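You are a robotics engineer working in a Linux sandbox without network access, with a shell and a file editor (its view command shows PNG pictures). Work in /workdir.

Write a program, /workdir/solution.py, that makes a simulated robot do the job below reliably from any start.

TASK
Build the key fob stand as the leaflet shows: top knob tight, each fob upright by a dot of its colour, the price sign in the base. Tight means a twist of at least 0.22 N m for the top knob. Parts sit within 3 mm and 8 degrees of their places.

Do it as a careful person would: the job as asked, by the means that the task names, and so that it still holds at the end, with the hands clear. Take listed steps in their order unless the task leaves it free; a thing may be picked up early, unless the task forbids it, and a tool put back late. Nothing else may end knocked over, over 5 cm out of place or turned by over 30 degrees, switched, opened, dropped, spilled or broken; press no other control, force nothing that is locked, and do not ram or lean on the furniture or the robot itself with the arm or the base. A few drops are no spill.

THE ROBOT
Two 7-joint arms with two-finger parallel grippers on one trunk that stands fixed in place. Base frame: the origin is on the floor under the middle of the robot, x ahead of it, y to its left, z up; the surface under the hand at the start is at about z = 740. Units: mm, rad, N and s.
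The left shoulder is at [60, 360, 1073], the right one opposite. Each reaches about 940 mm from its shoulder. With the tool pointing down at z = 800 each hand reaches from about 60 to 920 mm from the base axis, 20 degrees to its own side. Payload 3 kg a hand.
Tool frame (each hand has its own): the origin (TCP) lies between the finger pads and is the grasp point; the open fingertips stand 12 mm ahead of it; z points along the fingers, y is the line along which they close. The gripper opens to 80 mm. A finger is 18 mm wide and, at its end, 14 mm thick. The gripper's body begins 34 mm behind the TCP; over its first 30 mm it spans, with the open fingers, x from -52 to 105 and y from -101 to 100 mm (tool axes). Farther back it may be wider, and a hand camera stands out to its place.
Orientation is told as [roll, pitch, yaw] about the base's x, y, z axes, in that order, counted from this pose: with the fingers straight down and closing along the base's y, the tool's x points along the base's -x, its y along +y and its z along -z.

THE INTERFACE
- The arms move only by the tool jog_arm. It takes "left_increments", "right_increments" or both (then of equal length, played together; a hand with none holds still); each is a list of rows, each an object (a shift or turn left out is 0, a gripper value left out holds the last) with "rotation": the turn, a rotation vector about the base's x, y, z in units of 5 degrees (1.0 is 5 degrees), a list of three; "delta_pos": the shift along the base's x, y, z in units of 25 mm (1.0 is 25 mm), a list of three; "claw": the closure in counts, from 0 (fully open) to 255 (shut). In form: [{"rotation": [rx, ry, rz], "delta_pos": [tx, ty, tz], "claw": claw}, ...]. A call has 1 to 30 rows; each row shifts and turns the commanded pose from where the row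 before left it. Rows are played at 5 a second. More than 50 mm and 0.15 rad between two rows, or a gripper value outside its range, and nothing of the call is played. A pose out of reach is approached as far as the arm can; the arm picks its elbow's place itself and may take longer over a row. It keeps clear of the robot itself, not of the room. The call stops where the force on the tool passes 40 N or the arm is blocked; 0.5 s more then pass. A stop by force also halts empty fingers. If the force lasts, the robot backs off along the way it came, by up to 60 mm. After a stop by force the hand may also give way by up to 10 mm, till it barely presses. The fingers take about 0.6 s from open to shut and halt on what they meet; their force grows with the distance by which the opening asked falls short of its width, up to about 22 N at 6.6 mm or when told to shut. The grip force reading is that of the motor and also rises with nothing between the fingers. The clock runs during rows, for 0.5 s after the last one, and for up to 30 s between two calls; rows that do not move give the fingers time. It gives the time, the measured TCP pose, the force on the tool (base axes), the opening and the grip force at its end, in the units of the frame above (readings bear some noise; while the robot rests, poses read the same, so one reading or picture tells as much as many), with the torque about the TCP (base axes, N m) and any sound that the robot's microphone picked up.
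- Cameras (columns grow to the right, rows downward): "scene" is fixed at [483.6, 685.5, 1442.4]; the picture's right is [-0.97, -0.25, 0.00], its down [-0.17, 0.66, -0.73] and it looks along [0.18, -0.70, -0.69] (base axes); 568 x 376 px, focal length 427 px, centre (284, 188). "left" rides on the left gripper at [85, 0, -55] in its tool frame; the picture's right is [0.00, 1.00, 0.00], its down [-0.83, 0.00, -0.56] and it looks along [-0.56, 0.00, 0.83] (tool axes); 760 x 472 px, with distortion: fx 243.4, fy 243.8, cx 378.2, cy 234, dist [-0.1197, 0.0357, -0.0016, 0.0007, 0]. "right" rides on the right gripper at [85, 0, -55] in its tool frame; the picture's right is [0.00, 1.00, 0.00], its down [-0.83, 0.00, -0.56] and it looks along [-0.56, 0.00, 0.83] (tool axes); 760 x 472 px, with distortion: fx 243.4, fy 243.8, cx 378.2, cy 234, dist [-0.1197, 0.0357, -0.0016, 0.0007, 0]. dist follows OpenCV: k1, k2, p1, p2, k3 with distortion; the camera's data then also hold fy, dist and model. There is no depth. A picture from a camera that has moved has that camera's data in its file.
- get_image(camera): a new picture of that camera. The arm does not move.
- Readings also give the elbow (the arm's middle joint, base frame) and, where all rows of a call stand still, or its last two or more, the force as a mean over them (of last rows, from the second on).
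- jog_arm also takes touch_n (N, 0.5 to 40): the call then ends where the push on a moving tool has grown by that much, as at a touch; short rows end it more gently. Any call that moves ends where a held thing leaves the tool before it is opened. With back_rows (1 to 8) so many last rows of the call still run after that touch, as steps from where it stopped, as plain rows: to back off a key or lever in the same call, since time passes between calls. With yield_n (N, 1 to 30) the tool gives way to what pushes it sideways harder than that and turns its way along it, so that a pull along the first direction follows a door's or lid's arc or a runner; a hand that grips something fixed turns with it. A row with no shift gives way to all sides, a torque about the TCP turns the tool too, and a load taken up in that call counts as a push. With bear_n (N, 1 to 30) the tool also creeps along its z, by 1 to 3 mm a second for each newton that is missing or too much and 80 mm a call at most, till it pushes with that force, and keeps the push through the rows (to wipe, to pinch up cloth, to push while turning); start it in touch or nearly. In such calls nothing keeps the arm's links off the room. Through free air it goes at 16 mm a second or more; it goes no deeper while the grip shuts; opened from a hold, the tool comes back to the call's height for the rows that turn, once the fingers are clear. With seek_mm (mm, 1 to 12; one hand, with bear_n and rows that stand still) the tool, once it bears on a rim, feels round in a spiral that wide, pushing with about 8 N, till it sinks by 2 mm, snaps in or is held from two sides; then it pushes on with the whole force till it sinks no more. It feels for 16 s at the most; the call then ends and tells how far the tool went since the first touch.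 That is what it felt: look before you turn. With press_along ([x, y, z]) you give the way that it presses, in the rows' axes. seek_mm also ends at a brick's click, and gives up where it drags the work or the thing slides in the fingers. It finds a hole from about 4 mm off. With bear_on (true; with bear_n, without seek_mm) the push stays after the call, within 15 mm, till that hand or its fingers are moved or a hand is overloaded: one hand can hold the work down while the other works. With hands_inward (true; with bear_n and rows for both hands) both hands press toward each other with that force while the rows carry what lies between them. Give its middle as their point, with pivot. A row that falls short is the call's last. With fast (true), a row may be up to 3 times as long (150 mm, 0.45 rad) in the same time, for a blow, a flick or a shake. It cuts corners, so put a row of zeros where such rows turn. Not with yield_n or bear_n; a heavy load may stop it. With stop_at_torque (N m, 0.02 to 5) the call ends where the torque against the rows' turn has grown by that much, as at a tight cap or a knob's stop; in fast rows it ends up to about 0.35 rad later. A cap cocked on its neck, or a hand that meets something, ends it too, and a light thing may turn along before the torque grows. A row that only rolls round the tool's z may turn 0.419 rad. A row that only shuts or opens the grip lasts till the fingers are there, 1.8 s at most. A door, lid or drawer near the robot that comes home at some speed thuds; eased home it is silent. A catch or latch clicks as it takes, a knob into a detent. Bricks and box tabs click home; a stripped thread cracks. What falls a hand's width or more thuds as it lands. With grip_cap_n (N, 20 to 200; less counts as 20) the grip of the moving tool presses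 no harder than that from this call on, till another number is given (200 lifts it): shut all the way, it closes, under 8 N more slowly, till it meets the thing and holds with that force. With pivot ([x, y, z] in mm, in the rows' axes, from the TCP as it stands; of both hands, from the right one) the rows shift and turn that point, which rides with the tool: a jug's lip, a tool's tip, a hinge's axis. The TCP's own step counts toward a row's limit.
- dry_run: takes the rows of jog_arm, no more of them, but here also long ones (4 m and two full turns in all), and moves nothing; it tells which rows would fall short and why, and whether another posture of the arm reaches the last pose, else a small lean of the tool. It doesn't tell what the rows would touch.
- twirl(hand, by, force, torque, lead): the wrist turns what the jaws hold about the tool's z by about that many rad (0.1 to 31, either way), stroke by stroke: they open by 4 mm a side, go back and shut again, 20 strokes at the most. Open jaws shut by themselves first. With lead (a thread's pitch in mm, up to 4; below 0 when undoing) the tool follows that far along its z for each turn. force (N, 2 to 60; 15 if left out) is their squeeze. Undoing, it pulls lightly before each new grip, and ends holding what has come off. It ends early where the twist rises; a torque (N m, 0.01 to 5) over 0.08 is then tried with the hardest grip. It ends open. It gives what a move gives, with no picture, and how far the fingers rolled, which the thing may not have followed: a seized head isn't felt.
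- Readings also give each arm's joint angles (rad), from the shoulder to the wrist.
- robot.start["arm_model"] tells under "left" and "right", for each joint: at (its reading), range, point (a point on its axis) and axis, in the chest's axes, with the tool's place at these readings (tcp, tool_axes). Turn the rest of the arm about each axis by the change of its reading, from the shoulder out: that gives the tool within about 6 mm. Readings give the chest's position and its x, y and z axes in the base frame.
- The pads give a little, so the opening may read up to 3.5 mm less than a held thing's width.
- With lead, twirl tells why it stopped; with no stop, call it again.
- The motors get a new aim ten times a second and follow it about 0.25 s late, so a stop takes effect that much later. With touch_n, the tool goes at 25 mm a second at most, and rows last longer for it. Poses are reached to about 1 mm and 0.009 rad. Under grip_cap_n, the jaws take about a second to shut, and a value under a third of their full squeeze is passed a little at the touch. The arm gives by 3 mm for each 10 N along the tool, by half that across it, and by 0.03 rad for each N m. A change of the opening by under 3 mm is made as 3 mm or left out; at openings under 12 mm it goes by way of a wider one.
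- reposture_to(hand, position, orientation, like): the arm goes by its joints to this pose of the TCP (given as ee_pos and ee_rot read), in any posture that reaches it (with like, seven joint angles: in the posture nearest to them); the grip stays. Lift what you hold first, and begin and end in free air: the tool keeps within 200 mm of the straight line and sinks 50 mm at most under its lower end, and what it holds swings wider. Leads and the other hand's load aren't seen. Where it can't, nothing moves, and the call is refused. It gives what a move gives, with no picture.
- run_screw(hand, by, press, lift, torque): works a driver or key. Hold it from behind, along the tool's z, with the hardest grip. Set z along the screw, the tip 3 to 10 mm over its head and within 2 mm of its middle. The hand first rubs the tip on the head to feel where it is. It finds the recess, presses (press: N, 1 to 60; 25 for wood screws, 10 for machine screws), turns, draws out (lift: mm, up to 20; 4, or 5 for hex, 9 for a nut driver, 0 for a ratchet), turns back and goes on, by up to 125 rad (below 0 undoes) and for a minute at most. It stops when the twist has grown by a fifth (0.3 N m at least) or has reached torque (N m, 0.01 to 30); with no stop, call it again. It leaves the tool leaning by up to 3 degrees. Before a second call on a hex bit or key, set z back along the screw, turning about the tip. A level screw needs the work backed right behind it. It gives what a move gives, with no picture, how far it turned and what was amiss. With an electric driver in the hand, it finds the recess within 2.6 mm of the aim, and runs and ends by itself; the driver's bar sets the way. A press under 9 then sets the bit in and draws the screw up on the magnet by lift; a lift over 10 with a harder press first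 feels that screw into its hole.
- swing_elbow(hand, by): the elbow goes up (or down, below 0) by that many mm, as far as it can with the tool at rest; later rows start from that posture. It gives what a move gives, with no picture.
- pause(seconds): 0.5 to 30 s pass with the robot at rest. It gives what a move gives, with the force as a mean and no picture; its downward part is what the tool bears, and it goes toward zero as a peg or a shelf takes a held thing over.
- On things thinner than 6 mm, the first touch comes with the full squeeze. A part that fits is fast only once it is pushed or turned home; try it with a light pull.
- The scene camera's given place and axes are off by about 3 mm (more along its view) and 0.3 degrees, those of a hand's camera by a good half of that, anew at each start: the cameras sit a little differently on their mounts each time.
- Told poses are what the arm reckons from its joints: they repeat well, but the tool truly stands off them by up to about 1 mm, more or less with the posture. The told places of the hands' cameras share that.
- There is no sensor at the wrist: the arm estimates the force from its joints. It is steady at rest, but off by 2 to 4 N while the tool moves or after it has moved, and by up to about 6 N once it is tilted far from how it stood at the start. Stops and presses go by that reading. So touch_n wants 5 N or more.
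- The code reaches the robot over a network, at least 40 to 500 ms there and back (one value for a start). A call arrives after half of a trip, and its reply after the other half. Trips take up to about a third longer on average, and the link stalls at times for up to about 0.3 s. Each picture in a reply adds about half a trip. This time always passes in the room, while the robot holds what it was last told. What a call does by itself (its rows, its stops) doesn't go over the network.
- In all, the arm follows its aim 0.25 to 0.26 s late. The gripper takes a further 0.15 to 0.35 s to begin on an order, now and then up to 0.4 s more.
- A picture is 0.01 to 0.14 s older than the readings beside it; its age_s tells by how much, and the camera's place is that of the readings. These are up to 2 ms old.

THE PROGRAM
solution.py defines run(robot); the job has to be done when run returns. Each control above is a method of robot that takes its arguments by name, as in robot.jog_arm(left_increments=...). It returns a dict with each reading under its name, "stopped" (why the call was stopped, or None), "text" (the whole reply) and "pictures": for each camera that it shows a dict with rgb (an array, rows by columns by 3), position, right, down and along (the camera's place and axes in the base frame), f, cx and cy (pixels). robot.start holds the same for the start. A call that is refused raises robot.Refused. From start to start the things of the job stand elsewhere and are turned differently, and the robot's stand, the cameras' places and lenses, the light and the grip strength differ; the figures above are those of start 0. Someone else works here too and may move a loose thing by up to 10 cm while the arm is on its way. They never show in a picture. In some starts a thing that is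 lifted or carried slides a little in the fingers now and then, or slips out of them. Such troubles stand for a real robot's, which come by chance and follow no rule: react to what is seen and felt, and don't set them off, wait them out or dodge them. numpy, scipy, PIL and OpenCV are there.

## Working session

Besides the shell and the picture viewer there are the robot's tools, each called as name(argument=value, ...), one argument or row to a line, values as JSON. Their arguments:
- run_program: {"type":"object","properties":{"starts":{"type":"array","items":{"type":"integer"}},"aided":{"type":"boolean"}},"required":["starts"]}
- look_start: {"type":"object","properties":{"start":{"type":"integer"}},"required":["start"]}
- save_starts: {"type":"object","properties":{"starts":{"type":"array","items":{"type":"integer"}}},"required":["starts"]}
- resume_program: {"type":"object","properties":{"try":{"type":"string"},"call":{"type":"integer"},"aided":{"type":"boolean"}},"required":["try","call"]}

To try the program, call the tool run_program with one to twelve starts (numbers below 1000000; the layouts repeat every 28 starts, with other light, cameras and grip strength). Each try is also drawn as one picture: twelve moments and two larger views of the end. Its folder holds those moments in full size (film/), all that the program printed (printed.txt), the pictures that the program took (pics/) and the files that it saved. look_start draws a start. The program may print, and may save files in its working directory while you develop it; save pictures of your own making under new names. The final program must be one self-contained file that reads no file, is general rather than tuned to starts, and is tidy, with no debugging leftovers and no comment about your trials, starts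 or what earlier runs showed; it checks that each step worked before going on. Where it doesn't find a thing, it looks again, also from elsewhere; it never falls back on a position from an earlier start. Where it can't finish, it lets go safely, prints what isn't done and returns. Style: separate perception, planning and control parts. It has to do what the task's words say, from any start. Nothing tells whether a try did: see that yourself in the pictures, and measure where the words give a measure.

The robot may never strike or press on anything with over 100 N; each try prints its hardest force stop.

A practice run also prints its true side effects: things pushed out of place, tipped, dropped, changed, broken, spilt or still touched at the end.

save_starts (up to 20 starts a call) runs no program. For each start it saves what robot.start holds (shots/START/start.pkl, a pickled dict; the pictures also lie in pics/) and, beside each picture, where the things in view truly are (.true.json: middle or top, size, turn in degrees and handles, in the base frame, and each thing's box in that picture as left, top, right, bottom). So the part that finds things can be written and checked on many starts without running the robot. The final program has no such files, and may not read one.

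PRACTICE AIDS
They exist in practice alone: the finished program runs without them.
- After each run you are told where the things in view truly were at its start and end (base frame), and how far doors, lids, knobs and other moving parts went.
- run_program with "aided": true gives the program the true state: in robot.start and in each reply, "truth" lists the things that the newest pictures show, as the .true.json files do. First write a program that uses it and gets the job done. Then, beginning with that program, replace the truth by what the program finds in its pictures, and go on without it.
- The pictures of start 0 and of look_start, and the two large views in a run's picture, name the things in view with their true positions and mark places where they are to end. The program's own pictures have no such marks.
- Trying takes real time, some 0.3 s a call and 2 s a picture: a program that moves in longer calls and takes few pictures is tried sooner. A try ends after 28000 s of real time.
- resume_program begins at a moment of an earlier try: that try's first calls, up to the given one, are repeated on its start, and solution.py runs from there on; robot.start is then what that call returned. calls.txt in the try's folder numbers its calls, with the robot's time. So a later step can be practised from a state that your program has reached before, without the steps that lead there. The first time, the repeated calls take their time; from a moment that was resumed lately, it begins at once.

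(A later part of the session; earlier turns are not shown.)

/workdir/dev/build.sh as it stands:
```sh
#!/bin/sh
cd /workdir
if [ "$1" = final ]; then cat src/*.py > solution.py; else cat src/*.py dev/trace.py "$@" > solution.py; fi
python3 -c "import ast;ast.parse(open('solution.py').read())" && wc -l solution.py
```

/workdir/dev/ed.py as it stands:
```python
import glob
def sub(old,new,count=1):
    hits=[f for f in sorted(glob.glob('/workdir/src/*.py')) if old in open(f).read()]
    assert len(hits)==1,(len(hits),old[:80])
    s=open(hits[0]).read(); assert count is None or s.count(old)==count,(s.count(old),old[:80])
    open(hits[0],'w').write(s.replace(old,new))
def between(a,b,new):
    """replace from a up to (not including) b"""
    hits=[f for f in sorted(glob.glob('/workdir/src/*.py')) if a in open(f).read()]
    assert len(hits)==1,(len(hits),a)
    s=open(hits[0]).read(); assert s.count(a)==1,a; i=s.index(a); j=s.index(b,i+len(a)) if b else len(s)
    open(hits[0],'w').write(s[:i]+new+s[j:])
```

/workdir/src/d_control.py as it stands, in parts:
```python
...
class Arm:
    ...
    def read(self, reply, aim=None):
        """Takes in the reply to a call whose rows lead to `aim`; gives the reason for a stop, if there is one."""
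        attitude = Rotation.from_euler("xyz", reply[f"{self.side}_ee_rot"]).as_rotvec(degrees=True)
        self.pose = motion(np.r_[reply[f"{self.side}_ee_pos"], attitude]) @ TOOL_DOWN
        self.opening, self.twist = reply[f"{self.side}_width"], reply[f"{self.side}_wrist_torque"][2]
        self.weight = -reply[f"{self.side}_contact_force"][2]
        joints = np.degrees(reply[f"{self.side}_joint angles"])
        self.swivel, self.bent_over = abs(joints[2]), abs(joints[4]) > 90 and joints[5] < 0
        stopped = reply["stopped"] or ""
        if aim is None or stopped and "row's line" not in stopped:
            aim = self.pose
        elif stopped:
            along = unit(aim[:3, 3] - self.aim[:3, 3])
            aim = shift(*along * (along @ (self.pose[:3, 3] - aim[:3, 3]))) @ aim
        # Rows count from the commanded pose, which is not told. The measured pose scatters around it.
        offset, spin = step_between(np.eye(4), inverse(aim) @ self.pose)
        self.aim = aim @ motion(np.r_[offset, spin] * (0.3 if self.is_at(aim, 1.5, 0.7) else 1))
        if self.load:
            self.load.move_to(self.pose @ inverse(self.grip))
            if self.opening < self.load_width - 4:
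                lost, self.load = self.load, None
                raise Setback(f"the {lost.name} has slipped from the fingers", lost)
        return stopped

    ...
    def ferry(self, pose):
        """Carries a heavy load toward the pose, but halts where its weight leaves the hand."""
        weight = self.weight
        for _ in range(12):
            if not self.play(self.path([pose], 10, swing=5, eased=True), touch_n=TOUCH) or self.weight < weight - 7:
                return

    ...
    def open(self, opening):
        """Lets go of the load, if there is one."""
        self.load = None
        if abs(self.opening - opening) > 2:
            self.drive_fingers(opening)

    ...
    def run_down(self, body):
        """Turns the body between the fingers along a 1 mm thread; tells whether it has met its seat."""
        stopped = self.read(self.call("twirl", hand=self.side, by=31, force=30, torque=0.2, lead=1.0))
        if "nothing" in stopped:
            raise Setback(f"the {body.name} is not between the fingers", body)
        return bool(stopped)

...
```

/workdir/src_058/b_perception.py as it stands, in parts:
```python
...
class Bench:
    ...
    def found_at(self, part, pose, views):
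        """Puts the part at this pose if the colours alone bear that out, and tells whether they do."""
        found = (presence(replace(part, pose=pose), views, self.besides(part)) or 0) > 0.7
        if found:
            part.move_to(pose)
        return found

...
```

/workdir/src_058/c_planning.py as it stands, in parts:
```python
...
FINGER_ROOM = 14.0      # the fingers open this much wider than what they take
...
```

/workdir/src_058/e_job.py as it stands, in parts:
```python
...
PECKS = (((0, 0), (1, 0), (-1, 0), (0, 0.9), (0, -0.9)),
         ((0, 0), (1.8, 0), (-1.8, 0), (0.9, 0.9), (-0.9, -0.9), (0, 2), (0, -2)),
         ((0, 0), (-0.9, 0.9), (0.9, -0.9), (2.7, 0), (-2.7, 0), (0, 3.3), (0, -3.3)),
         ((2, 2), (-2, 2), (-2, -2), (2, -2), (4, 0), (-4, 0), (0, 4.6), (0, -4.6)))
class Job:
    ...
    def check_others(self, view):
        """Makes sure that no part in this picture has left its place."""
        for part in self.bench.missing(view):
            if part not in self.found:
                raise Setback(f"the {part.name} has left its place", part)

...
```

run_program(
  starts=[188,189,190,191,192,193,194,195,196,197,198,199],
)

```text
start 188: the program ran to its end; ended at 1149 s after 493 calls; force stops 0; side effects: none; picture: runs/059_start188/film.png
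truly, at the start (base frame, mm): stand base middle [700.0, 9.0, 847.0], turned -84.0 degrees; short sleeve middle [633.0, -124.0, 750.0], turned 98.0 degrees; long sleeve middle [731.0, -127.0, 767.0], turned 154.0 degrees; orange sleeve middle [643.0, 173.0, 762.0], turned -126.0 degrees; large tier middle [810.0, 239.0, 755.0], turned 178.0 degrees; small tier middle [843.0, -168.0, 755.0], turned 77.0 degrees; red key fob middle [605.0, -199.0, 778.0], turned -87.0 degrees; blue key fob middle [608.0, -260.0, 778.0], turned -87.0 degrees; red key fob middle [645.0, -197.0, 778.0], turned -87.0 degrees; blue key fob middle [648.0, -259.0, 778.0], turned -87.0 degrees; red key fob middle [685.0, -195.0, 778.0], turned -87.0 degrees; blue key fob middle [687.0, -257.0, 778.0], turned -87.0 degrees; red key fob middle [725.0, -193.0, 778.0], turned -87.0 degrees; blue key fob middle [727.0, -255.0, 778.0], turned -87.0 degrees; green key fob middle [610.0, -322.0, 778.0], turned -87.0 degrees; green key fob middle [650.0, -321.0, 778.0], turned -87.0 degrees
truly, at the end (base frame, mm): stand base middle [720.0, -26.0, 847.0], turned 17.0 degrees; long sleeve middle [711.0, 3.0, 841.0], turned -98.0 degrees; orange sleeve middle [711.0, 3.0, 920.0], turned -12.0 degrees; large tier middle [711.0, 3.0, 799.0], turned -73.0 degrees; small tier middle [711.0, 3.0, 883.0], turned -73.0 degrees; red key fob middle [639.0, -19.0, 822.0], turned -72.0 degrees; blue key fob middle [675.0, -64.0, 822.0], turned -28.0 degrees; red key fob middle [784.0, 26.0, 822.0], turned -73.0 degrees; blue key fob middle [747.0, 70.0, 822.0], turned -28.0 degrees; red key fob middle [734.0, -70.0, 822.0], turned -163.0 degrees; blue key fob middle [779.0, -32.0, 822.0], turned -118.0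 degrees; red key fob middle [689.0, 76.0, 822.0], turned 17.0 degrees; blue key fob middle [644.0, 39.0, 822.0], turned 62.0 degrees; green key fob middle [672.0, -9.0, 906.0], turned -73.0 degrees; green key fob middle [699.0, 41.0, 906.0], turned 17.0 degrees; green key fob middle [749.0, 15.0, 906.0], turned -73.0 degrees
[95] small tier is not where it was.
[493] The key fob stand is built.
calls 493 pics 79 sim 1149.1 real 1360 heard [37, 63]

start 189: the program ran to its end; ended at 1192 s after 526 calls; force stops 0; side effects: none; picture: runs/059_start189/film.png
truly, at the start (base frame, mm): stand base middle [791.0, -99.0, 847.0], turned -96.0 degrees; short sleeve middle [639.0, -4.0, 750.0], turned 144.0 degrees; long sleeve middle [724.0, 86.0, 767.0], turned 41.0 degrees; orange sleeve middle [879.0, 16.0, 762.0], turned 51.0 degrees; large tier middle [909.0, 208.0, 755.0], turned -31.0 degrees; small tier middle [865.0, -258.0, 755.0], turned -100.0 degrees; red key fob middle [629.0, -256.0, 778.0], turned -96.0 degrees; blue key fob middle [622.0, -317.0, 778.0], turned -96.0 degrees; red key fob middle [669.0, -260.0, 778.0], turned -96.0 degrees; blue key fob middle [662.0, -321.0, 778.0], turned -96.0 degrees; red key fob middle [708.0, -264.0, 778.0], turned -96.0 degrees; blue key fob middle [702.0, -326.0, 778.0], turned -96.0 degrees; red key fob middle [748.0, -268.0, 778.0], turned -96.0 degrees; blue key fob middle [742.0, -330.0, 778.0], turned -96.0 degrees; green key fob middle [616.0, -379.0, 778.0], turned -96.0 degrees; green key fob middle [656.0, -383.0, 778.0], turned -96.0 degrees
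truly, at the end (base frame, mm): stand base middle [701.0, -28.0, 847.0], turned -101.0 degrees; long sleeve middle [731.0, -33.0, 841.0], turned 45.0 degrees; orange sleeve middle [731.0, -33.0, 920.0], turned 85.0 degrees; large tier middle [731.0, -34.0, 799.0], turned -10.0 degrees; small tier middle [731.0, -34.0, 883.0], turned -101.0 degrees; red key fob middle [744.0, 42.0, 822.0], turned 169.0 degrees; blue key fob middle [774.0, -96.0, 822.0], turned 34.0 degrees; red key fob middle [717.0, -108.0, 822.0], turned 170.0 degrees; blue key fob middle [668.0, -77.0, 822.0], turned 125.0 degrees; red key fob middle [656.0, -19.0, 822.0], turned 79.0 degrees; blue key fob middle [688.0, 29.0, 822.0], turned 35.0 degrees; red key fob middle [806.0, -47.0, 822.0], turned -101.0 degrees; blue key fob middle [794.0, 10.0, 822.0], turned -56.0 degrees; green key fob middle [739.0, 6.0, 906.0], turned 169.0 degrees; green key fob middle [692.0, -25.0, 906.0], turned 79.0 degrees; green key fob middle [770.0, -41.0, 906.0], turned -101.0 degrees
[526] The key fob stand is built.
calls 526 pics 83 sim 1191.5 real 1568 heard [38, 80]

start 190: the program ran to its end; ended at 1063 s after 480 calls; force stops 1, the hardest at 40 N; side effects: none; picture: runs/059_start190/film.png
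truly, at the start (base frame, mm): stand base middle [669.0, 203.0, 847.0], turned -77.0 degrees; short sleeve middle [571.0, 296.0, 750.0], turned -155.0 degrees; long sleeve middle [532.0, 117.0, 767.0], turned -107.0 degrees; orange sleeve middle [821.0, 214.0, 762.0], turned -22.0 degrees; large tier middle [625.0, 486.0, 755.0], turned -65.0 degrees; small tier middle [792.0, 80.0, 755.0], turned 101.0 degrees; red key fob middle [568.0, 2.0, 778.0], turned -77.0 degrees; blue key fob middle [583.0, -59.0, 778.0], turned -77.0 degrees; red key fob middle [607.0, 11.0, 778.0], turned -77.0 degrees; blue key fob middle [621.0, -50.0, 778.0], turned -77.0 degrees; red key fob middle [646.0, 20.0, 778.0], turned -77.0 degrees; blue key fob middle [660.0, -40.0, 778.0], turned -77.0 degrees; red key fob middle [685.0, 29.0, 778.0], turned -77.0 degrees; blue key fob middle [699.0, -31.0, 778.0], turned -77.0 degrees; green key fob middle [597.0, -119.0, 778.0], turned -77.0 degrees; green key fob middle [636.0, -110.0, 778.0], turned -77.0 degrees
truly, at the end (base frame, mm): stand base middle [552.0, 257.0, 847.0], turned -23.0 degrees; long sleeve middle [564.0, 285.0, 841.0], turned -55.0 degrees; orange sleeve middle [564.0, 285.0, 920.0], turned 30.0 degrees; large tier middle [564.0, 284.0, 799.0], turned -23.0 degrees; small tier middle [564.0, 285.0, 883.0], turned 157.0 degrees; red key fob middle [594.0, 355.0, 822.0], turned 157.0 degrees; blue key fob middle [535.0, 355.0, 822.0], turned -158.0 degrees; red key fob middle [634.0, 255.0, 822.0], turned -113.0 degrees; blue key fob middle [634.0, 313.0, 822.0], turned 112.0 degrees; red key fob middle [534.0, 214.0, 822.0], turned 157.0 degrees; blue key fob middle [593.0, 214.0, 822.0], turned -158.0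 degrees; red key fob middle [494.0, 315.0, 822.0], turned -113.0 degrees; blue key fob middle [493.0, 257.0, 822.0], turned -69.0 degrees; green key fob middle [580.0, 322.0, 906.0], turned 157.0 degrees; green key fob middle [601.0, 270.0, 906.0], turned 67.0 degrees; green key fob middle [548.0, 248.0, 906.0], turned -23.0 degrees
[175] knob does not sit in its place.
[480] The key fob stand is built.
calls 480 pics 79 sim 1063.1 real 1368 heard [37, 56, 171]

start 191: the program ran to its end; ended at 1089 s after 461 calls; force stops 0; side effects: none; picture: runs/059_start191/film.png
truly, at the start (base frame, mm): stand base middle [660.0, 15.0, 847.0], turned -111.0 degrees; short sleeve middle [631.0, 306.0, 750.0], turned 103.0 degrees; long sleeve middle [513.0, 163.0, 767.0], turned -58.0 degrees; orange sleeve middle [625.0, 214.0, 762.0], turned 21.0 degrees; large tier middle [818.0, 231.0, 755.0], turned 8.0 degrees; small tier middle [756.0, -256.0, 755.0], turned 163.0 degrees; red key fob middle [487.0, -81.0, 778.0], turned -105.0 degrees; blue key fob middle [472.0, -141.0, 778.0], turned -105.0 degrees; red key fob middle [526.0, -91.0, 778.0], turned -105.0 degrees; blue key fob middle [510.0, -151.0, 778.0], turned -105.0 degrees; red key fob middle [565.0, -101.0, 778.0], turned -105.0 degrees; blue key fob middle [549.0, -161.0, 778.0], turned -105.0 degrees; red key fob middle [603.0, -112.0, 778.0], turned -105.0 degrees; blue key fob middle [588.0, -172.0, 778.0], turned -105.0 degrees; green key fob middle [456.0, -201.0, 778.0], turned -105.0 degrees; green key fob middle [494.0, -211.0, 778.0], turned -105.0 degrees
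truly, at the end (base frame, mm): stand base middle [680.0, 98.0, 847.0], turned 144.0 degrees; long sleeve middle [662.0, 73.0, 841.0], turned -169.0 degrees; orange sleeve middle [662.0, 74.0, 920.0], turned -87.0 degrees; large tier middle [662.0, 74.0, 799.0], turned -127.0 degrees; small tier middle [662.0, 74.0, 883.0], turned 53.0 degrees; red key fob middle [723.0, 29.0, 822.0], turned 53.0 degrees; blue key fob middle [737.0, 85.0, 822.0], turned 98.0 degrees; red key fob middle [601.0, 118.0, 822.0], turned 53.0 degrees; blue key fob middle [587.0, 62.0, 822.0], turned 98.0 degrees; red key fob middle [707.0, 135.0, 822.0], turned 143.0 degrees; blue key fob middle [651.0, 148.0, 822.0], turned 8.0 degrees; red key fob middle [617.0, 12.0, 822.0], turned 144.0 degrees; blue key fob middle [674.0, -2.0, 822.0], turned -171.0 degrees; green key fob middle [686.0, 106.0, 906.0], turned 143.0 degrees; green key fob middle [638.0, 41.0, 906.0], turned -37.0 degrees; green key fob middle [630.0, 97.0, 906.0], turned -127.0 degrees
[461] The key fob stand is built.
calls 461 pics 73 sim 1089.4 real 1319 heard [37, 56]

start 192: the program ran to its end; ended at 1127 s after 500 calls; force stops 0; side effects: none; picture: runs/059_start192/film.png
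truly, at the start (base frame, mm): stand base middle [776.0, 188.0, 847.0], turned -87.0 degrees; short sleeve middle [625.0, 301.0, 750.0], turned -37.0 degrees; long sleeve middle [828.0, 301.0, 767.0], turned -92.0 degrees; orange sleeve middle [612.0, 229.0, 762.0], turned 55.0 degrees; large tier middle [791.0, 462.0, 755.0], turned -62.0 degrees; small tier middle [875.0, 33.0, 755.0], turned -76.0 degrees; red key fob middle [651.0, 6.0, 778.0], turned -86.0 degrees; blue key fob middle [655.0, -56.0, 778.0], turned -86.0 degrees; red key fob middle [691.0, 8.0, 778.0], turned -86.0 degrees; blue key fob middle [695.0, -54.0, 778.0], turned -86.0 degrees; red key fob middle [731.0, 11.0, 778.0], turned -86.0 degrees; blue key fob middle [735.0, -51.0, 778.0], turned -86.0 degrees; red key fob middle [771.0, 14.0, 778.0], turned -86.0 degrees; blue key fob middle [775.0, -48.0, 778.0], turned -86.0 degrees; green key fob middle [659.0, -118.0, 778.0], turned -86.0 degrees; green key fob middle [699.0, -115.0, 778.0], turned -86.0 degrees
truly, at the end (base frame, mm): stand base middle [715.0, 179.0, 847.0], turned 3.0 degrees; long sleeve middle [713.0, 209.0, 841.0], turned 2.0 degrees; orange sleeve middle [713.0, 209.0, 920.0], turned 145.0 degrees; large tier middle [713.0, 209.0, 799.0], turned 3.0 degrees; small tier middle [713.0, 209.0, 883.0], turned 93.0 degrees; red key fob middle [637.0, 205.0, 822.0], turned -87.0 degrees; blue key fob middle [662.0, 152.0, 822.0], turned -42.0 degrees; red key fob middle [717.0, 133.0, 822.0], turned 3.0 degrees; blue key fob middle [764.0, 266.0, 822.0], turned 138.0 degrees; red key fob middle [789.0, 213.0, 822.0], turned 93.0 degrees; blue key fob middle [770.0, 158.0, 822.0], turned 48.0 degrees; red key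 fob middle [710.0, 285.0, 822.0], turned -178.0 degrees; blue key fob middle [657.0, 260.0, 822.0], turned -132.0 degrees; green key fob middle [753.0, 211.0, 906.0], turned 92.0 degrees; green key fob middle [711.0, 249.0, 906.0], turned -177.0 degrees; green key fob middle [715.0, 169.0, 906.0], turned 3.0 degrees
[500] The key fob stand is built.
calls 500 pics 79 sim 1127.0 real 1420 heard [41, 62]

start 193: the program ran to its end; ended at 1109 s after 473 calls; force stops 1, the hardest at 40 N; side effects: none; picture: runs/059_start193/film.png
truly, at the start (base frame, mm): stand base middle [712.0, 231.0, 847.0], turned -85.0 degrees; short sleeve middle [591.0, 75.0, 750.0], turned 131.0 degrees; long sleeve middle [481.0, 492.0, 767.0], turned -134.0 degrees; orange sleeve middle [543.0, 253.0, 762.0], turned -167.0 degrees; large tier middle [765.0, 480.0, 755.0], turned 76.0 degrees; small tier middle [793.0, 11.0, 755.0], turned -46.0 degrees; red key fob middle [561.0, -50.0, 778.0], turned -83.0 degrees; blue key fob middle [569.0, -112.0, 778.0], turned -83.0 degrees; red key fob middle [601.0, -45.0, 778.0], turned -83.0 degrees; blue key fob middle [608.0, -107.0, 778.0], turned -83.0 degrees; red key fob middle [640.0, -40.0, 778.0], turned -83.0 degrees; blue key fob middle [648.0, -102.0, 778.0], turned -83.0 degrees; red key fob middle [680.0, -35.0, 778.0], turned -83.0 degrees; blue key fob middle [688.0, -97.0, 778.0], turned -83.0 degrees; green key fob middle [577.0, -173.0, 778.0], turned -83.0 degrees; green key fob middle [616.0, -168.0, 778.0], turned -83.0 degrees
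truly, at the end (base frame, mm): stand base middle [641.0, 132.0, 847.0], turned 36.0 degrees; long sleeve middle [624.0, 157.0, 841.0], turned -10.0 degrees; orange sleeve middle [623.0, 157.0, 920.0], turned -42.0 degrees; large tier middle [623.0, 157.0, 799.0], turned -145.0 degrees; small tier middle [623.0, 157.0, 883.0], turned 35.0 degrees; red key fob middle [562.0, 112.0, 822.0], turned -55.0 degrees; blue key fob middle [611.0, 82.0, 822.0], turned -10.0 degrees; red key fob middle [667.0, 95.0, 822.0], turned -145.0 degrees; blue key fob middle [636.0, 232.0, 822.0], turned -10.0 degrees; red key fob middle [579.0, 218.0, 822.0], turned 35.0 degrees; blue key fob middle [699.0, 144.0, 822.0], turned -100.0 degrees; red key fob middle [686.0, 200.0, 822.0], turned 125.0 degrees; blue key fob middle [548.0, 169.0, 822.0], turned -101.0 degrees; green key fob middle [591.0, 133.0, 906.0], turned -55.0 degrees; green key fob middle [656.0, 179.0, 906.0], turned 126.0 degrees; green key fob middle [647.0, 124.0, 906.0], turned 35.0 degrees
[473] The key fob stand is built.
calls 473 pics 73 sim 1109.1 real 1329 heard [38, 58]

start 194: the program ran to its end; ended at 1126 s after 502 calls; force stops 0; side effects: none; picture: runs/059_start194/film.png
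truly, at the start (base frame, mm): stand base middle [783.0, -149.0, 847.0], turned -107.0 degrees; short sleeve middle [625.0, -117.0, 750.0], turned 84.0 degrees; long sleeve middle [612.0, -207.0, 767.0], turned 72.0 degrees; orange sleeve middle [716.0, 71.0, 762.0], turned 57.0 degrees; large tier middle [882.0, 98.0, 755.0], turned 75.0 degrees; small tier middle [806.0, -350.0, 755.0], turned -80.0 degrees; red key fob middle [586.0, -316.0, 778.0], turned -103.0 degrees; blue key fob middle [572.0, -376.0, 778.0], turned -103.0 degrees; red key fob middle [625.0, -325.0, 778.0], turned -103.0 degrees; blue key fob middle [612.0, -385.0, 778.0], turned -103.0 degrees; red key fob middle [664.0, -333.0, 778.0], turned -103.0 degrees; blue key fob middle [651.0, -394.0, 778.0], turned -103.0 degrees; red key fob middle [703.0, -342.0, 778.0], turned -103.0 degrees; blue key fob middle [690.0, -403.0, 778.0], turned -103.0 degrees; green key fob middle [559.0, -437.0, 778.0], turned -103.0 degrees; green key fob middle [598.0, -446.0, 778.0], turned -103.0 degrees
truly, at the end (base frame, mm): stand base middle [701.0, -62.0, 847.0], turned -109.0 degrees; long sleeve middle [729.0, -71.0, 841.0], turned 87.0 degrees; orange sleeve middle [729.0, -71.0, 920.0], turned 69.0 degrees; large tier middle [730.0, -71.0, 799.0], turned 71.0 degrees; small tier middle [729.0, -71.0, 883.0], turned -109.0 degrees; red key fob middle [754.0, 1.0, 822.0], turned 162.0 degrees; blue key fob middle [763.0, -139.0, 822.0], turned 26.0 degrees; red key fob middle [705.0, -143.0, 822.0], turned 161.0 degrees; blue key fob middle [661.0, -105.0, 822.0], turned 116.0 degrees; red key fob middle [658.0, -47.0, 822.0], turned 71.0 degrees; blue key fob middle [696.0, -3.0, 822.0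], turned 26.0 degrees; red key fob middle [801.0, -96.0, 822.0], turned -109.0 degrees; blue key fob middle [798.0, -38.0, 822.0], turned -64.0 degrees; green key fob middle [743.0, -33.0, 906.0], turned 161.0 degrees; green key fob middle [691.0, -58.0, 906.0], turned 71.0 degrees; green key fob middle [767.0, -85.0, 906.0], turned -110.0 degrees
[86] long sleeve is not where it was.
[502] The key fob stand is built.
calls 502 pics 80 sim 1126.0 real 1361 heard [36, 75]

start 195: the program ran to its end; ended at 1134 s after 495 calls; force stops 0; side effects: none; picture: runs/059_start195/film.png
truly, at the start (base frame, mm): stand base middle [690.0, -60.0, 847.0], turned -82.0 degrees; short sleeve middle [598.0, 263.0, 750.0], turned 107.0 degrees; long sleeve middle [581.0, -181.0, 767.0], turned -87.0 degrees; orange sleeve middle [604.0, 133.0, 762.0], turned 128.0 degrees; large tier middle [802.0, 217.0, 755.0], turned -67.0 degrees; small tier middle [759.0, -264.0, 755.0], turned -113.0 degrees; red key fob middle [526.0, -236.0, 778.0], turned -101.0 degrees; blue key fob middle [515.0, -297.0, 778.0], turned -101.0 degrees; red key fob middle [566.0, -244.0, 778.0], turned -101.0 degrees; blue key fob middle [554.0, -305.0, 778.0], turned -101.0 degrees; red key fob middle [605.0, -251.0, 778.0], turned -101.0 degrees; blue key fob middle [594.0, -312.0, 778.0], turned -101.0 degrees; red key fob middle [644.0, -258.0, 778.0], turned -101.0 degrees; blue key fob middle [633.0, -319.0, 778.0], turned -101.0 degrees; green key fob middle [504.0, -358.0, 778.0], turned -101.0 degrees; green key fob middle [543.0, -366.0, 778.0], turned -101.0 degrees
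truly, at the end (base frame, mm): stand base middle [688.0, -45.0, 847.0], turned -114.0 degrees; long sleeve middle [715.0, -58.0, 841.0], turned -110.0 degrees; orange sleeve middle [715.0, -57.0, 920.0], turned 90.0 degrees; large tier middle [715.0, -57.0, 799.0], turned -114.0 degrees; small tier middle [715.0, -58.0, 883.0], turned -114.0 degrees; red key fob middle [746.0, 13.0, 822.0], turned 156.0 degrees; blue key fob middle [743.0, -129.0, 822.0], turned 21.0 degrees; red key fob middle [645.0, -27.0, 822.0], turned -114.0 degrees; blue key fob middle [786.0, -31.0, 822.0], turned -69.0 degrees; red key fob middle [684.0, -127.0, 822.0], turned 156.0 degrees; blue key fob middle [643.0, -84.0, 822.0], turned 111.0 degrees; red key fob middle [784.0, -88.0, 822.0], turned -115.0 degrees; blue key fob middle [687.0, 14.0, 822.0], turned 21.0 degrees; green key fob middle [752.0, -74.0, 906.0], turned 65.0 degrees; green key fob middle [731.0, -21.0, 906.0], turned -24.0 degrees; green key fob middle [678.0, -42.0, 906.0], turned 66.0 degrees
[106] orange sleeve is not where it was.
[464] holder is not where it was.
[495] The key fob stand is built.
calls 495 pics 81 sim 1134.4 real 1343 heard [37, 56]

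start 196: the program ran to its end; ended at 1338 s after 573 calls; force stops 0; side effects: none; picture: runs/059_start196/film.png
truly, at the start (base frame, mm): stand base middle [710.0, -51.0, 847.0], turned -104.0 degrees; short sleeve middle [552.0, -41.0, 750.0], turned -76.0 degrees; long sleeve middle [588.0, 247.0, 767.0], turned -62.0 degrees; orange sleeve middle [688.0, 358.0, 762.0], turned -148.0 degrees; large tier middle [770.0, 176.0, 755.0], turned -16.0 degrees; small tier middle [770.0, -241.0, 755.0], turned -121.0 degrees; red key fob middle [528.0, -184.0, 778.0], turned -104.0 degrees; blue key fob middle [514.0, -244.0, 778.0], turned -104.0 degrees; red key fob middle [567.0, -194.0, 778.0], turned -104.0 degrees; blue key fob middle [552.0, -254.0, 778.0], turned -104.0 degrees; red key fob middle [606.0, -203.0, 778.0], turned -104.0 degrees; blue key fob middle [591.0, -263.0, 778.0], turned -104.0 degrees; red key fob middle [645.0, -213.0, 778.0], turned -104.0 degrees; blue key fob middle [630.0, -273.0, 778.0], turned -104.0 degrees; green key fob middle [499.0, -305.0, 778.0], turned -104.0 degrees; green key fob middle [538.0, -314.0, 778.0], turned -104.0 degrees
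truly, at the end (base frame, mm): stand base middle [711.0, -31.0, 847.0], turned -104.0 degrees; long sleeve middle [740.0, -38.0, 841.0], turned -61.0 degrees; orange sleeve middle [740.0, -38.0, 920.0], turned -177.0 degrees; large tier middle [740.0, -38.0, 799.0], turned -14.0 degrees; small tier middle [740.0, -38.0, 883.0], turned -104.0 degrees; red key fob middle [722.0, -112.0, 822.0], turned -14.0 degrees; blue key fob middle [780.0, -103.0, 822.0], turned 31.0 degrees; red key fob middle [758.0, 36.0, 822.0], turned 166.0 degrees; blue key fob middle [675.0, -78.0, 822.0], turned -59.0 degrees; red key fob middle [666.0, -20.0, 822.0], turned 76.0 degrees; blue key fob middle [805.0, 1.0, 822.0], turned -59.0 degrees; red key fob middle [814.0, -56.0, 822.0], turned -104.0 degrees; blue key fob middle [701.0, 27.0, 822.0], turned 31.0 degrees; green key fob middle [779.0, -48.0, 906.0], turned 76.0 degrees; green key fob middle [749.0, 1.0, 906.0], turned 167.0 degrees; green key fob middle [701.0, -28.0, 906.0], turned 76.0 degrees
[178] red fob has slipped from the fingers.
[209] Trying again, as something is in the way of the fingers at the red fob.
[573] The key fob stand is built.
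calls 573 pics 88 sim 1338.0 real 1574 heard [37, 62]

start 197: the program ran to its end; ended at 1107 s after 507 calls; force stops 0; side effects: none; picture: runs/059_start197/film.png
truly, at the start (base frame, mm): stand base middle [718.0, 57.0, 847.0], turned -85.0 degrees; short sleeve middle [518.0, 119.0, 750.0], turned -52.0 degrees; long sleeve middle [507.0, 262.0, 767.0], turned -116.0 degrees; orange sleeve middle [574.0, 364.0, 762.0], turned 0.0 degrees; large tier middle [734.0, 283.0, 755.0], turned 105.0 degrees; small tier middle [776.0, -113.0, 755.0], turned -68.0 degrees; red key fob middle [564.0, -150.0, 778.0], turned -82.0 degrees; blue key fob middle [573.0, -212.0, 778.0], turned -82.0 degrees; red key fob middle [604.0, -145.0, 778.0], turned -82.0 degrees; blue key fob middle [612.0, -206.0, 778.0], turned -82.0 degrees; red key fob middle [643.0, -139.0, 778.0], turned -82.0 degrees; blue key fob middle [652.0, -200.0, 778.0], turned -82.0 degrees; red key fob middle [683.0, -133.0, 778.0], turned -82.0 degrees; blue key fob middle [692.0, -195.0, 778.0], turned -82.0 degrees; green key fob middle [581.0, -273.0, 778.0], turned -82.0 degrees; green key fob middle [621.0, -267.0, 778.0], turned -82.0 degrees
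truly, at the end (base frame, mm): stand base middle [682.0, 34.0, 847.0], turned 20.0 degrees; long sleeve middle [672.0, 62.0, 841.0], turned -6.0 degrees; orange sleeve middle [672.0, 62.0, 920.0], turned 123.0 degrees; large tier middle [672.0, 62.0, 799.0], turned -161.0 degrees; small tier middle [672.0, 62.0, 883.0], turned 19.0 degrees; red key fob middle [600.0, 38.0, 822.0], turned -71.0 degrees; blue key fob middle [639.0, -6.0, 822.0], turned -26.0 degrees; red key fob middle [743.0, 87.0, 822.0], turned -71.0 degrees; red key fob middle [697.0, -10.0, 822.0], turned -161.0 degrees; blue key fob middle [740.0, 29.0, 822.0], turned -116.0 degrees; red key fob middle [647.0, 134.0, 822.0], turned 19.0 degrees; blue key fob middle [603.0, 95.0, 822.0], turned 64.0 degrees; green key fob middle [685.0, 24.0, 906.0], turned 19.0 degrees; green key fob middle [659.0, 99.0, 906.0], turned 19.0 degrees; green key fob middle [710.0, 75.0, 906.0], turned -72.0 degrees; green key fob middle [634.0, 49.0, 906.0], turned 109.0 degrees
[86] small tier is not where it was.
[507] The key fob stand is built.
calls 507 pics 79 sim 1107.0 real 1370 heard [38, 57]

start 198: the program ran to its end; ended at 1077 s after 490 calls; force stops 0; side effects: none; picture: runs/059_start198/film.png
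truly, at the start (base frame, mm): stand base middle [709.0, 96.0, 847.0], turned -101.0 degrees; short sleeve middle [623.0, 316.0, 750.0], turned -36.0 degrees; long sleeve middle [665.0, 433.0, 767.0], turned -40.0 degrees; orange sleeve middle [536.0, 102.0, 762.0], turned 149.0 degrees; large tier middle [846.0, 415.0, 755.0], turned -121.0 degrees; small tier middle [786.0, -87.0, 755.0], turned -89.0 degrees; red key fob middle [558.0, -79.0, 778.0], turned -94.0 degrees; blue key fob middle [553.0, -141.0, 778.0], turned -94.0 degrees; red key fob middle [598.0, -82.0, 778.0], turned -94.0 degrees; blue key fob middle [593.0, -144.0, 778.0], turned -94.0 degrees; red key fob middle [638.0, -85.0, 778.0], turned -94.0 degrees; blue key fob middle [633.0, -147.0, 778.0], turned -94.0 degrees; red key fob middle [678.0, -89.0, 778.0], turned -94.0 degrees; blue key fob middle [673.0, -150.0, 778.0], turned -94.0 degrees; green key fob middle [548.0, -203.0, 778.0], turned -94.0 degrees; green key fob middle [588.0, -206.0, 778.0], turned -94.0 degrees
truly, at the end (base frame, mm): stand base middle [669.0, 86.0, 847.0], turned 20.0 degrees; long sleeve middle [659.0, 114.0, 841.0], turned 84.0 degrees; orange sleeve middle [659.0, 114.0, 920.0], turned -85.0 degrees; large tier middle [659.0, 114.0, 799.0], turned 20.0 degrees; small tier middle [659.0, 114.0, 883.0], turned 19.0 degrees; red key fob middle [587.0, 89.0, 822.0], turned -70.0 degrees; blue key fob middle [626.0, 46.0, 822.0], turned -26.0 degrees; red key fob middle [730.0, 140.0, 822.0], turned -70.0 degrees; blue key fob middle [692.0, 183.0, 822.0], turned -25.0 degrees; red key fob middle [684.0, 43.0, 822.0], turned -160.0 degrees; blue key fob middle [727.0, 82.0, 822.0], turned -115.0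 degrees; red key fob middle [633.0, 186.0, 822.0], turned 20.0 degrees; blue key fob middle [589.0, 147.0, 822.0], turned 65.0 degrees; green key fob middle [672.0, 76.0, 906.0], turned 20.0 degrees; green key fob middle [697.0, 127.0, 906.0], turned 109.0 degrees; green key fob middle [646.0, 152.0, 906.0], turned -161.0 degrees
[490] The key fob stand is built.
calls 490 pics 75 sim 1077.3 real 1333 heard [37, 56]

start 199: the program ran to its end; ended at 1434 s after 585 calls; force stops 0; side effects: none; picture: runs/059_start199/film.png
truly, at the start (base frame, mm): stand base middle [674.0, -112.0, 847.0], turned -93.0 degrees; short sleeve middle [698.0, 306.0, 750.0], turned 176.0 degrees; long sleeve middle [508.0, -76.0, 767.0], turned -50.0 degrees; orange sleeve middle [548.0, 163.0, 762.0], turned -111.0 degrees; large tier middle [696.0, 99.0, 755.0], turned -19.0 degrees; small tier middle [776.0, -295.0, 755.0], turned -94.0 degrees; red key fob middle [530.0, -263.0, 778.0], turned -94.0 degrees; blue key fob middle [525.0, -325.0, 778.0], turned -94.0 degrees; red key fob middle [570.0, -266.0, 778.0], turned -94.0 degrees; blue key fob middle [565.0, -328.0, 778.0], turned -94.0 degrees; red key fob middle [609.0, -269.0, 778.0], turned -94.0 degrees; blue key fob middle [605.0, -331.0, 778.0], turned -94.0 degrees; red key fob middle [649.0, -272.0, 778.0], turned -94.0 degrees; blue key fob middle [645.0, -334.0, 778.0], turned -94.0 degrees; green key fob middle [520.0, -387.0, 778.0], turned -94.0 degrees; green key fob middle [560.0, -390.0, 778.0], turned -94.0 degrees
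truly, at the end (base frame, mm): stand base middle [674.0, -91.0, 847.0], turned -73.0 degrees; long sleeve middle [703.0, -82.0, 841.0], turned -29.0 degrees; orange sleeve middle [704.0, -82.0, 920.0], turned -94.0 degrees; large tier middle [703.0, -82.0, 799.0], turned 17.0 degrees; small tier middle [703.0, -82.0, 883.0], turned -74.0 degrees; red key fob middle [682.0, -10.0, 822.0], turned -163.0 degrees; blue key fob middle [770.0, -118.0, 822.0], turned 62.0 degrees; red key fob middle [631.0, -104.0, 822.0], turned -74.0 degrees; blue key fob middle [739.0, -15.0, 822.0], turned -28.0 degrees; red key fob middle [726.0, -155.0, 822.0], turned -163.0 degrees; blue key fob middle [667.0, -149.0, 822.0], turned 151.0 degrees; red key fob middle [776.0, -60.0, 822.0], turned -73.0 degrees; blue key fob middle [636.0, -47.0, 822.0], turned -118.0 degrees; green key fob middle [692.0, -44.0, 906.0], turned -164.0 degrees; green key fob middle [665.0, -94.0, 906.0], turned 106.0 degrees; green key fob middle [742.0, -71.0, 906.0], turned -74.0 degrees
[351] blue fob has slipped from the fingers.
[488] green fob has slipped from the fingers.
[585] The key fob stand is built.
calls 585 pics 91 sim 1433.8 real 1674 heard [37, 66]
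```

```bash
cd /workdir; rm -rf src_059; cp -r src src_059; W=230 dev/lg 059_start190 140 200 all | grep -v "pic [0-9]* [lr]" | cut -c1-210 | head -70; echo; grep -B2 -A2 "passed its limit" runs/059_start193/log.txt | sed -E 's/ +/ /g; s/ q \[[^]]*\]//' | cut -c1-170
```

```text
140 jog l 30 [594.2 295.6 985.1] [-0.2 15. -1.3] F [1.9 -1.5 -1.8] Tz -0.03 w 35.9 
141 jog l 1 [588.8 290.2 985.2] [0.2 14.7 -1.7] F [2.9 -1.2 0.] Tz 0.02 w 35.9 
142 fit refine base pic 29 [589.8 289. 738.4 -0.1 0.1 13.4] d [1.75 -0.42 0.08 -0.14 0.06 0.12] sup 0.86 pres 0.53
142 fit grip_seen knob pic 29 [589.3 289.9 969.1 0.1 -0.5 -1.7] d [0.19 0.36 0.47 0.07 -0.05 -0.] sup 0.80 pres 
142 fit grip_seen knob pic 29 [589.1 289.9 969.2 0.1 0.4 -1.7] d [0.37 0.34 0.53 0.08 -1.03 -0.] sup 0.79 pres 
143 jog l 1 [589.4 289.7 984.8] [-0.3 15.2 -1.6] F [2.5 -0.9 -0.1] Tz -0.01 w 35.9 
144 jog l 9 {t6.0} [589.6 289.1 962.8] [0. 15.2 -1.6] F [0.4 -2.6 -0.1] Tz -0.22 w 35.9 STOP 9  touch
145 jog l 1 [589.8 289. 963.9] [0. 15.2 -1.6] F [0.7 -2.5 -0.7] Tz -0.31 w 35.9 
146 jog l 2 {t6.0} [590. 289.2 962.5] [0. 15.2 -1.6] F [1.3 -3.6 3.4] Tz -0.26 w 35.9 
146 = feel [589.5 289.5 959.9 0. 15.3 -1.6] -> 2.61
147 jog l 1 [590. 289.3 962.5] [0. 15.3 -1.6] F [1.2 -2.7 -1.1] Tz -0.25 w 49.9 
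148 jog l 5 [589.7 289.3 990.] [0. 15.2 -1.6] F [1. -2.2 -2.2] Tz -0.14 w 49.9 
149 jog l 1 [589.8 289.3 992.2] [0. 15.3 -1.6] F [1. -1.8 -1.8] Tz -0.10 w 49.9 
150 jog l 8 [480.5 304.1 1078.7] [-0.1 -0.2 -7.3] F [1. -1.1 0.] Tz -0.05 w 49.9 
151 fit sits knob pic 30 [590. 288.6 946.7 0.1 -0.2 0.] d [-0.04 -0.9 0.35 0.1 -0.15 0.] sup 0.70 pres 0.93
151 > tighten_knob
152 jog l 11 [591. 290.1 990.4] [0. 0.1 -52.6] F [0.7 -1.6 -0.8] Tz -0.07 w 49.9 
153 fit refine base pic 31 [589.5 289.2 738.2 0. 0.1 13.4] d [-0.32 0.24 -0.13 0.02 0.09 -0.08] sup 0.83 pres 0.42
154 jog l 1 [589.5 290. 990.7] [0. 0.1 -52.6] F [1.1 -1.1 -0.6] Tz -0.09 w 49.9 
155 jog l 6 {t9} [589.7 289.6 963.1] [0. 0.1 -52.6] F [0.8 -1.1 -0.1] Tz -0.03 w 49.9 
155 = feel [589.7 289.7 963.2 0. 0. -52.7] -> -0.13
156 twi l 0 {'by': 31, 'force': 30, 'torque': 0.2, 'lead': 1.0} [590. 289.4 961.] [0.7 0.8 167.2] F [-0.1 -1.5 -1.4] Tz -0.06 w 55.6 ['fingers rolled: 18.151', 'strokes: 7']
156 = run_down knob -> False
157 twi l 0 {'by': 31, 'force': 30, 'torque': 0.2, 'lead': 1.0} [590.1 289.9 959.3] [0.5 0.2 166.6] F [-0.2 -1.3 -0.6] Tz -0.10 w 55.0 ['fingers rolled: 15.708', 'strokes: 6']
157 = run_down knob -> False
158 twi l 0 {'by': 31, 'force': 30, 'torque': 0.2, 'lead': 1.0} [589.5 290.2 958.2] [-0.3 -0.9 -60.] F [-2.4 -1.3 0.8] Tz -0.04 w 35.5 the force on the tool passed its limit at 40 N (the readings are from after
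158 = run_down knob -> True
159 jog l 5 [589.6 290. 958.2] [-0.1 -0.2 -52.9] F [-3.9 -2.5 -0.4] Tz -0.20 w 35.1 
160 jog l 1 [589.6 290.1 958.2] [-0.1 -0.2 -52.6] F [-4.8 -3. 0.8] Tz -0.13 w 34.6 
161 jog l 8 {'bear_n': 15} [589.7 290.1 958.2] [0. -0.3 -52.5] F [-7.6 -0.6 16.6] Tz -0.13 w 34.6 
162 jog l 4 {'bear_n': 15} [589.8 290.1 958.2] [0. -0.3 -56.1] F [-6.4 -0.5 14.7] Tz 0.23 w 34.6 
163 jog l 4 {'bear_n': 15} [589.9 290.1 958.2] [0.1 -0.4 -59.8] F [-7.5 -1.5 16.3] Tz 0.35 w 34.6 
164 jog l 4 {'bear_n': 15} [590. 290.2 958.1] [0.1 -0.4 -63.7] F [-6. -1.3 14.3] Tz 0.31 w 34.6 
164 = wring [589.5 290.2 958.2 0. 0. -52.6] -> True
165 jog l 6 [590.1 290.4 981.4] [0.1 0. -64.7] F [1.5 -1.6 -12.8] Tz -0.13 w 34.6 
166 jog l 4 [589.8 290. 991.2] [0. -0.3 -63.9] F [2.1 -0.4 -12.8] Tz -0.04 w 34.6 
167 jog l 11 [481.1 303.7 1072.6] [0.1 0.2 -7.7] F [0.7 -1.1 -10.9] Tz -0.19 w 34.6 
168 fit sits knob pic 32 [589.1 289.3 934.9 -0.1 -0.1 13.3] d [-0.69 0.17 -5.3 -0.02 -0.12 -0.] sup 0.13 pres 1.00
170 jog l 5 [560. 293.3 1072.9] [0.1 -0.2 -7.3] F [0.4 0.5 -11.1] Tz -0.14 w 34.6 
171 jog l 1 [559.6 293.3 1073.2] [-0.2 -0.1 -7.3] F [2. 0.1 -0.8] Tz -0.08 w 79.5 thud 
172 fit sits knob pic 33 [589.5 289.3 939. 0 0 13.4] d [-0.26 0.12 -1.24 -0.02 -0.04 0.] sup 0.01 pres 0.34
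174 jog l 11 [571.5 265.7 1071.7] [0. -0.1 52.3] F [-0.9 -0.6 -1.3] Tz -0.14 w 79.5 
175 fit sits knob pic 34 [589.8 289.1 940.2 0. 0 13.4] d [0 0 0 0. 0 -0.] sup 0.00 pres 0.32
175 PRINT Trying again, as the knob does not sit in its place.
175 > find base
177 jog l 12 [560.1 294.1 952.7] [0.1 0.2 -7.7] F [0.5 -0.4 -0.2] Tz -0.02 w 79.5 
180 jog l 12 [571.8 265.8 953.6] [0. -0.2 52.4] F [-0.2 0.3 -0.3] Tz -0.02 w 79.5 
181 search base pic 36 2 True [563.3 284.8 847.5] z [-0.0, -0.0, 1.0] xz 0.00 None
181 > find knob
183 jog l 20 [534. 289.6 955.1] [0. 0.1 -8.7] F [-0.5 -0.2 0.8] Tz -0.07 w 79.5 
186 jog l 12 [544.4 262.1 955.2] [0.2 -0.2 51.8] F [1.8 -0.8 -1.6] Tz -0.06 w 79.5 
187 search knob pic 38 2 True [563.5 284.3 953.1] z [-0.0, -0.0, 1.0] xz -0.00 base
187 > tighten_knob
188 jog l 23 [563. 285.4 984.4] [-0.1 0. -53.5] F [0.9 -1.9 0.3] Tz -0.08 w 79.5 
189 jog l 1 [563. 285.3 985.5] [-0.1 0. -53.5] F [0.5 -1.9 0.4] Tz -0.07 w 49.5 
190 fit refine base pic 39 [563.1 284. 738.5 0. 0.2 67.2] d [-0.18 -0.77 -1.46 -0.14 0.08 -0.17] sup 0.86 pres 0.40
191 jog l 1 [562.9 284. 985.6] [-0.1 0. -53.5] F [0.5 -1.6 0.2] Tz -0.12 w 49.5 
192 jog l 6 {t9} [563.5 283.9 956.2] [-0.1 0. -54.] F [1.3 -0.8 0.2] Tz 0.01 w 49.5 
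192 = feel [563.3 283.5 956.7 0. 0. -53.7] -> -0.45
193 twi l 0 {'by': 31, 'force': 30, 'torque': 0.2, 'lead': 1.0} [563.9 284.1 956.3] [0. 0.1 -56.2] F [0.2 -1.9 0.5] Tz -0.13 w 54.3 the twist at the wrist rose to the torque asked for ['stops so far: 1, the har
193 = run_down knob -> True
194 jog l 4 [563.9 284.1 956.3] [0. 0.1 -53.4] F [0.2 -1.6 0.3] Tz -0.12 w 54.3 
195 jog l 1 [564. 284.2 956.3] [0.2 0.1 -53.6] F [3. -1.6 0.1] Tz -0.36 w 35.5 
196 jog l 8 {'bear_n': 15} [564.2 284.3 956.] [0.3 0. -53.5] F [-4.5 -1.2 15.] Tz -0.27 w 35.5 
197 jog l 4 {'bear_n': 15} [564.3 284.2 956.] [0.3 -0.2 -56.8] F [-4.2 -1.5 15.] Tz 0.08 w 35.5 
198 jog l 4 {'bear_n': 15} [564.3 284.2 956.] [0.3 -0.1 -60.7] F [-1.5 -2.7 14.3] Tz 0.38 w 35.5 
199 jog l 4 {'bear_n': 15} [564.3 284.2 955.9] [0.3 0.1 -64.6] F [-2.1 -2.7 14.5] Tz 0.50 w 35.5 
200 jog l 1 [564.2 284.1 955.9] [0.4 0.1 -64.8] F [2.3 -1.6 0.] Tz -0.16 w 54.4 
200 = wring [563.9 284.1 956.3 0. 0. -53.6] -> True

 67 130 jog l 6 {'touch_n': 9} [480.6 491. 786.8] [ 0. 15.3 -45. ] F [ 1.3 -0.4 0.3] Tz 0.11 w 47.8 
 67 130 = feel [480.9 491.3 786.6 0. 15. -45. ] -> 0.16
 68 131 jog l 1 [480.4 490.9 787.4] [ -0.1 15.2 -45.1] F [1.3 0.3 3.4] Tz 0.13 w 31.9 stopped in row 1 (left hand): the force on the tool passed its limit at 40 N (the re
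 69 133 jog l 1 [480.6 490.8 786.1] [ -0.1 15.2 -45.1] F [1.8 0.3 0.2] Tz 0.10 w 31.9 
 70 134 jog l 4 [480.6 490.8 792.4] [ -0.1 15.2 -45. ] F [ 0.6 -0.3 -1.5] Tz -0.20 w 31.9 
```

```bash
cd /workdir; grep -h " twi " runs/0[45]*/log.txt | sed -E 's/.* q \[[^]]*\]//; s/\[.*//' | sort | uniq -c; cat > tmp/e1.py <<'E'
exec(open('/workdir/dev/ed.py').read())
sub('''        self.load = None
        if abs(self.opening - opening) > 2:''','''        if self.load:
            self.load, opening = None, min(max(opening, self.opening + 5), 80)
        if abs(self.opening - opening) > 2:''')
sub('''        if "nothing" in stopped:''','''        self.open(max(self.opening, body.grip_width + FINGER_ROOM))     # a stop by force leaves the fingers shut
        if "nothing" in stopped:''')
E
python3 tmp/e1.py; python3 dev/lint.py | tail -1;  W=200 dev/lg 059_start196 176 260 | cut -c1-200 | grep -v "grip_seen\|None$"
```

```text
    194    
      1  the force on the tool passed its limit at 40 N (the readings are from after the stop); the commanded pose is n  
     97  the twist at the wrist rose to the torque asked for  
long []
178 jog l 26 [566.9 -7.8 798.] [-0.4 -19.3 -64.] F [-0.3 -0.6 1.] Tz 0.00 w 0.0 STOP 10  the held thing left the tool; the commanded pose is now the measured one 
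178 PRINT Trying again, as the red fob has slipped from the fingers.
178 > find red fob
181 rep l 0 [390.2 539.9 1079.9] [-0.1 0. -0.2] F [0.7 -0.9 0.6] Tz -0.09 w 0.0 
199 = choose -> T(right red fob c17.1 pick[561.2 -72.9 755.4 0. 30. 120.8] place[613.8 148.4 755.4 0. 30. -40.] drop0)H([11.9 0. 16.] z[-0.9 0. 0.5] w28+14 shallow) relay
203 fit refine red fob pic 37 [553.6 -58.7 743.5 120. -90. 0.] d [0.54 0.43 0 0. 0. -0.85] sup 0.89 pres 0.97
205 jog r 23 {t6.0} [561.9 -72. 770.] [-0.2 30. 119.8] F [0.5 1.2 0.4] Tz -0.06 w 41.8 STOP 15  touch
207 jog r 13 {t6.0} [561.7 -71.8 770.1] [-0.1 29.9 119.9] F [1.8 -0.6 0.5] Tz -0.07 w 41.8 STOP 4  touch
207 = feel [561.6 -72.6 752.4 0. 30. 120.] -> 17.71
209 PRINT Trying again, as something is in the way of the fingers at the red fob.
209 > find red fob
228 rep r 0 [390. -539.8 1080.6] [-0.3 -0.1 0.] F [1.4 -0.6 0.8] Tz 0.21 w 79.9 
230 = choose -> T(left red fob c17.6 pick[570.3 -88.1 752.5 0. 0 -149.3] place[650. 160. 752.5 0. 0. 70.] drop0)H([-9. 0. 34.] z[1. 0. -0.] w68+14 shallow) relay
234 fit refine red fob pic 43 [554.2 -58.6 743.5 59.5 90. 0.] d [1.19 0.22 0 0. 0 -0.22] sup 0.80 pres 0.91
237 jog l 19 {t6.0} [572. -87.7 752.] [0. 0. -149.3] F [-0.2 -0.2 0.2] Tz 0.12 w 79.9 STOP 19  touch
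239 jog l 4 {t6.0} [570.8 -88.2 752.4] [0.3 0.1 -149.6] F [1.1 0.5 2.3] Tz 0.07 w 79.9 STOP 4  touch
239 = feel [571.4 -87.9 749.5 0. 0. -149.5] -> 2.90
246 jog l 13 {t6.0} [650.1 159.6 753.4] [0. 0. 70.] F [1.2 -1.5 0.4] Tz 0.02 w 66.6 STOP 13  touch
248 jog l 5 {t6.0} [650.3 159.8 753.2] [0. 0. 70.] F [1.5 -1.1 2.] Tz 0.09 w 66.6 STOP 3  touch
248 = feel [649.8 159.5 749.1 0. 0.1 70.] -> 4.10
253 rep l 0 [389.9 540.2 1079.7] [0.3 -0.2 0.2] F [1.5 -0.2 1.9] Tz -0.01 w 79.5 
255 = choose -> T(right red fob c4.2 pick[653.8 158.6 755.3 0. 45. 160.] place[719.3 -143.9 816.9 0 -45. 76.2] drop0)H([-11.8 0. 30.] z[0.7 0. -0.7] w28+14 shallow)
259 fit refine red fob pic 44 [684.1 150.5 743.5 -159.4 90. 0.] d [2.13 2.1 0. 0. 0. -0.59] sup 0.86 pres 0.79
```

```bash
cd /workdir; dev/build.sh; rm -rf src_060; cp -r src src_060
df -h /workdir | tail -1
```

```text
2529 solution.py
/dev/vda        252G  9.6G   72G  12% /
```

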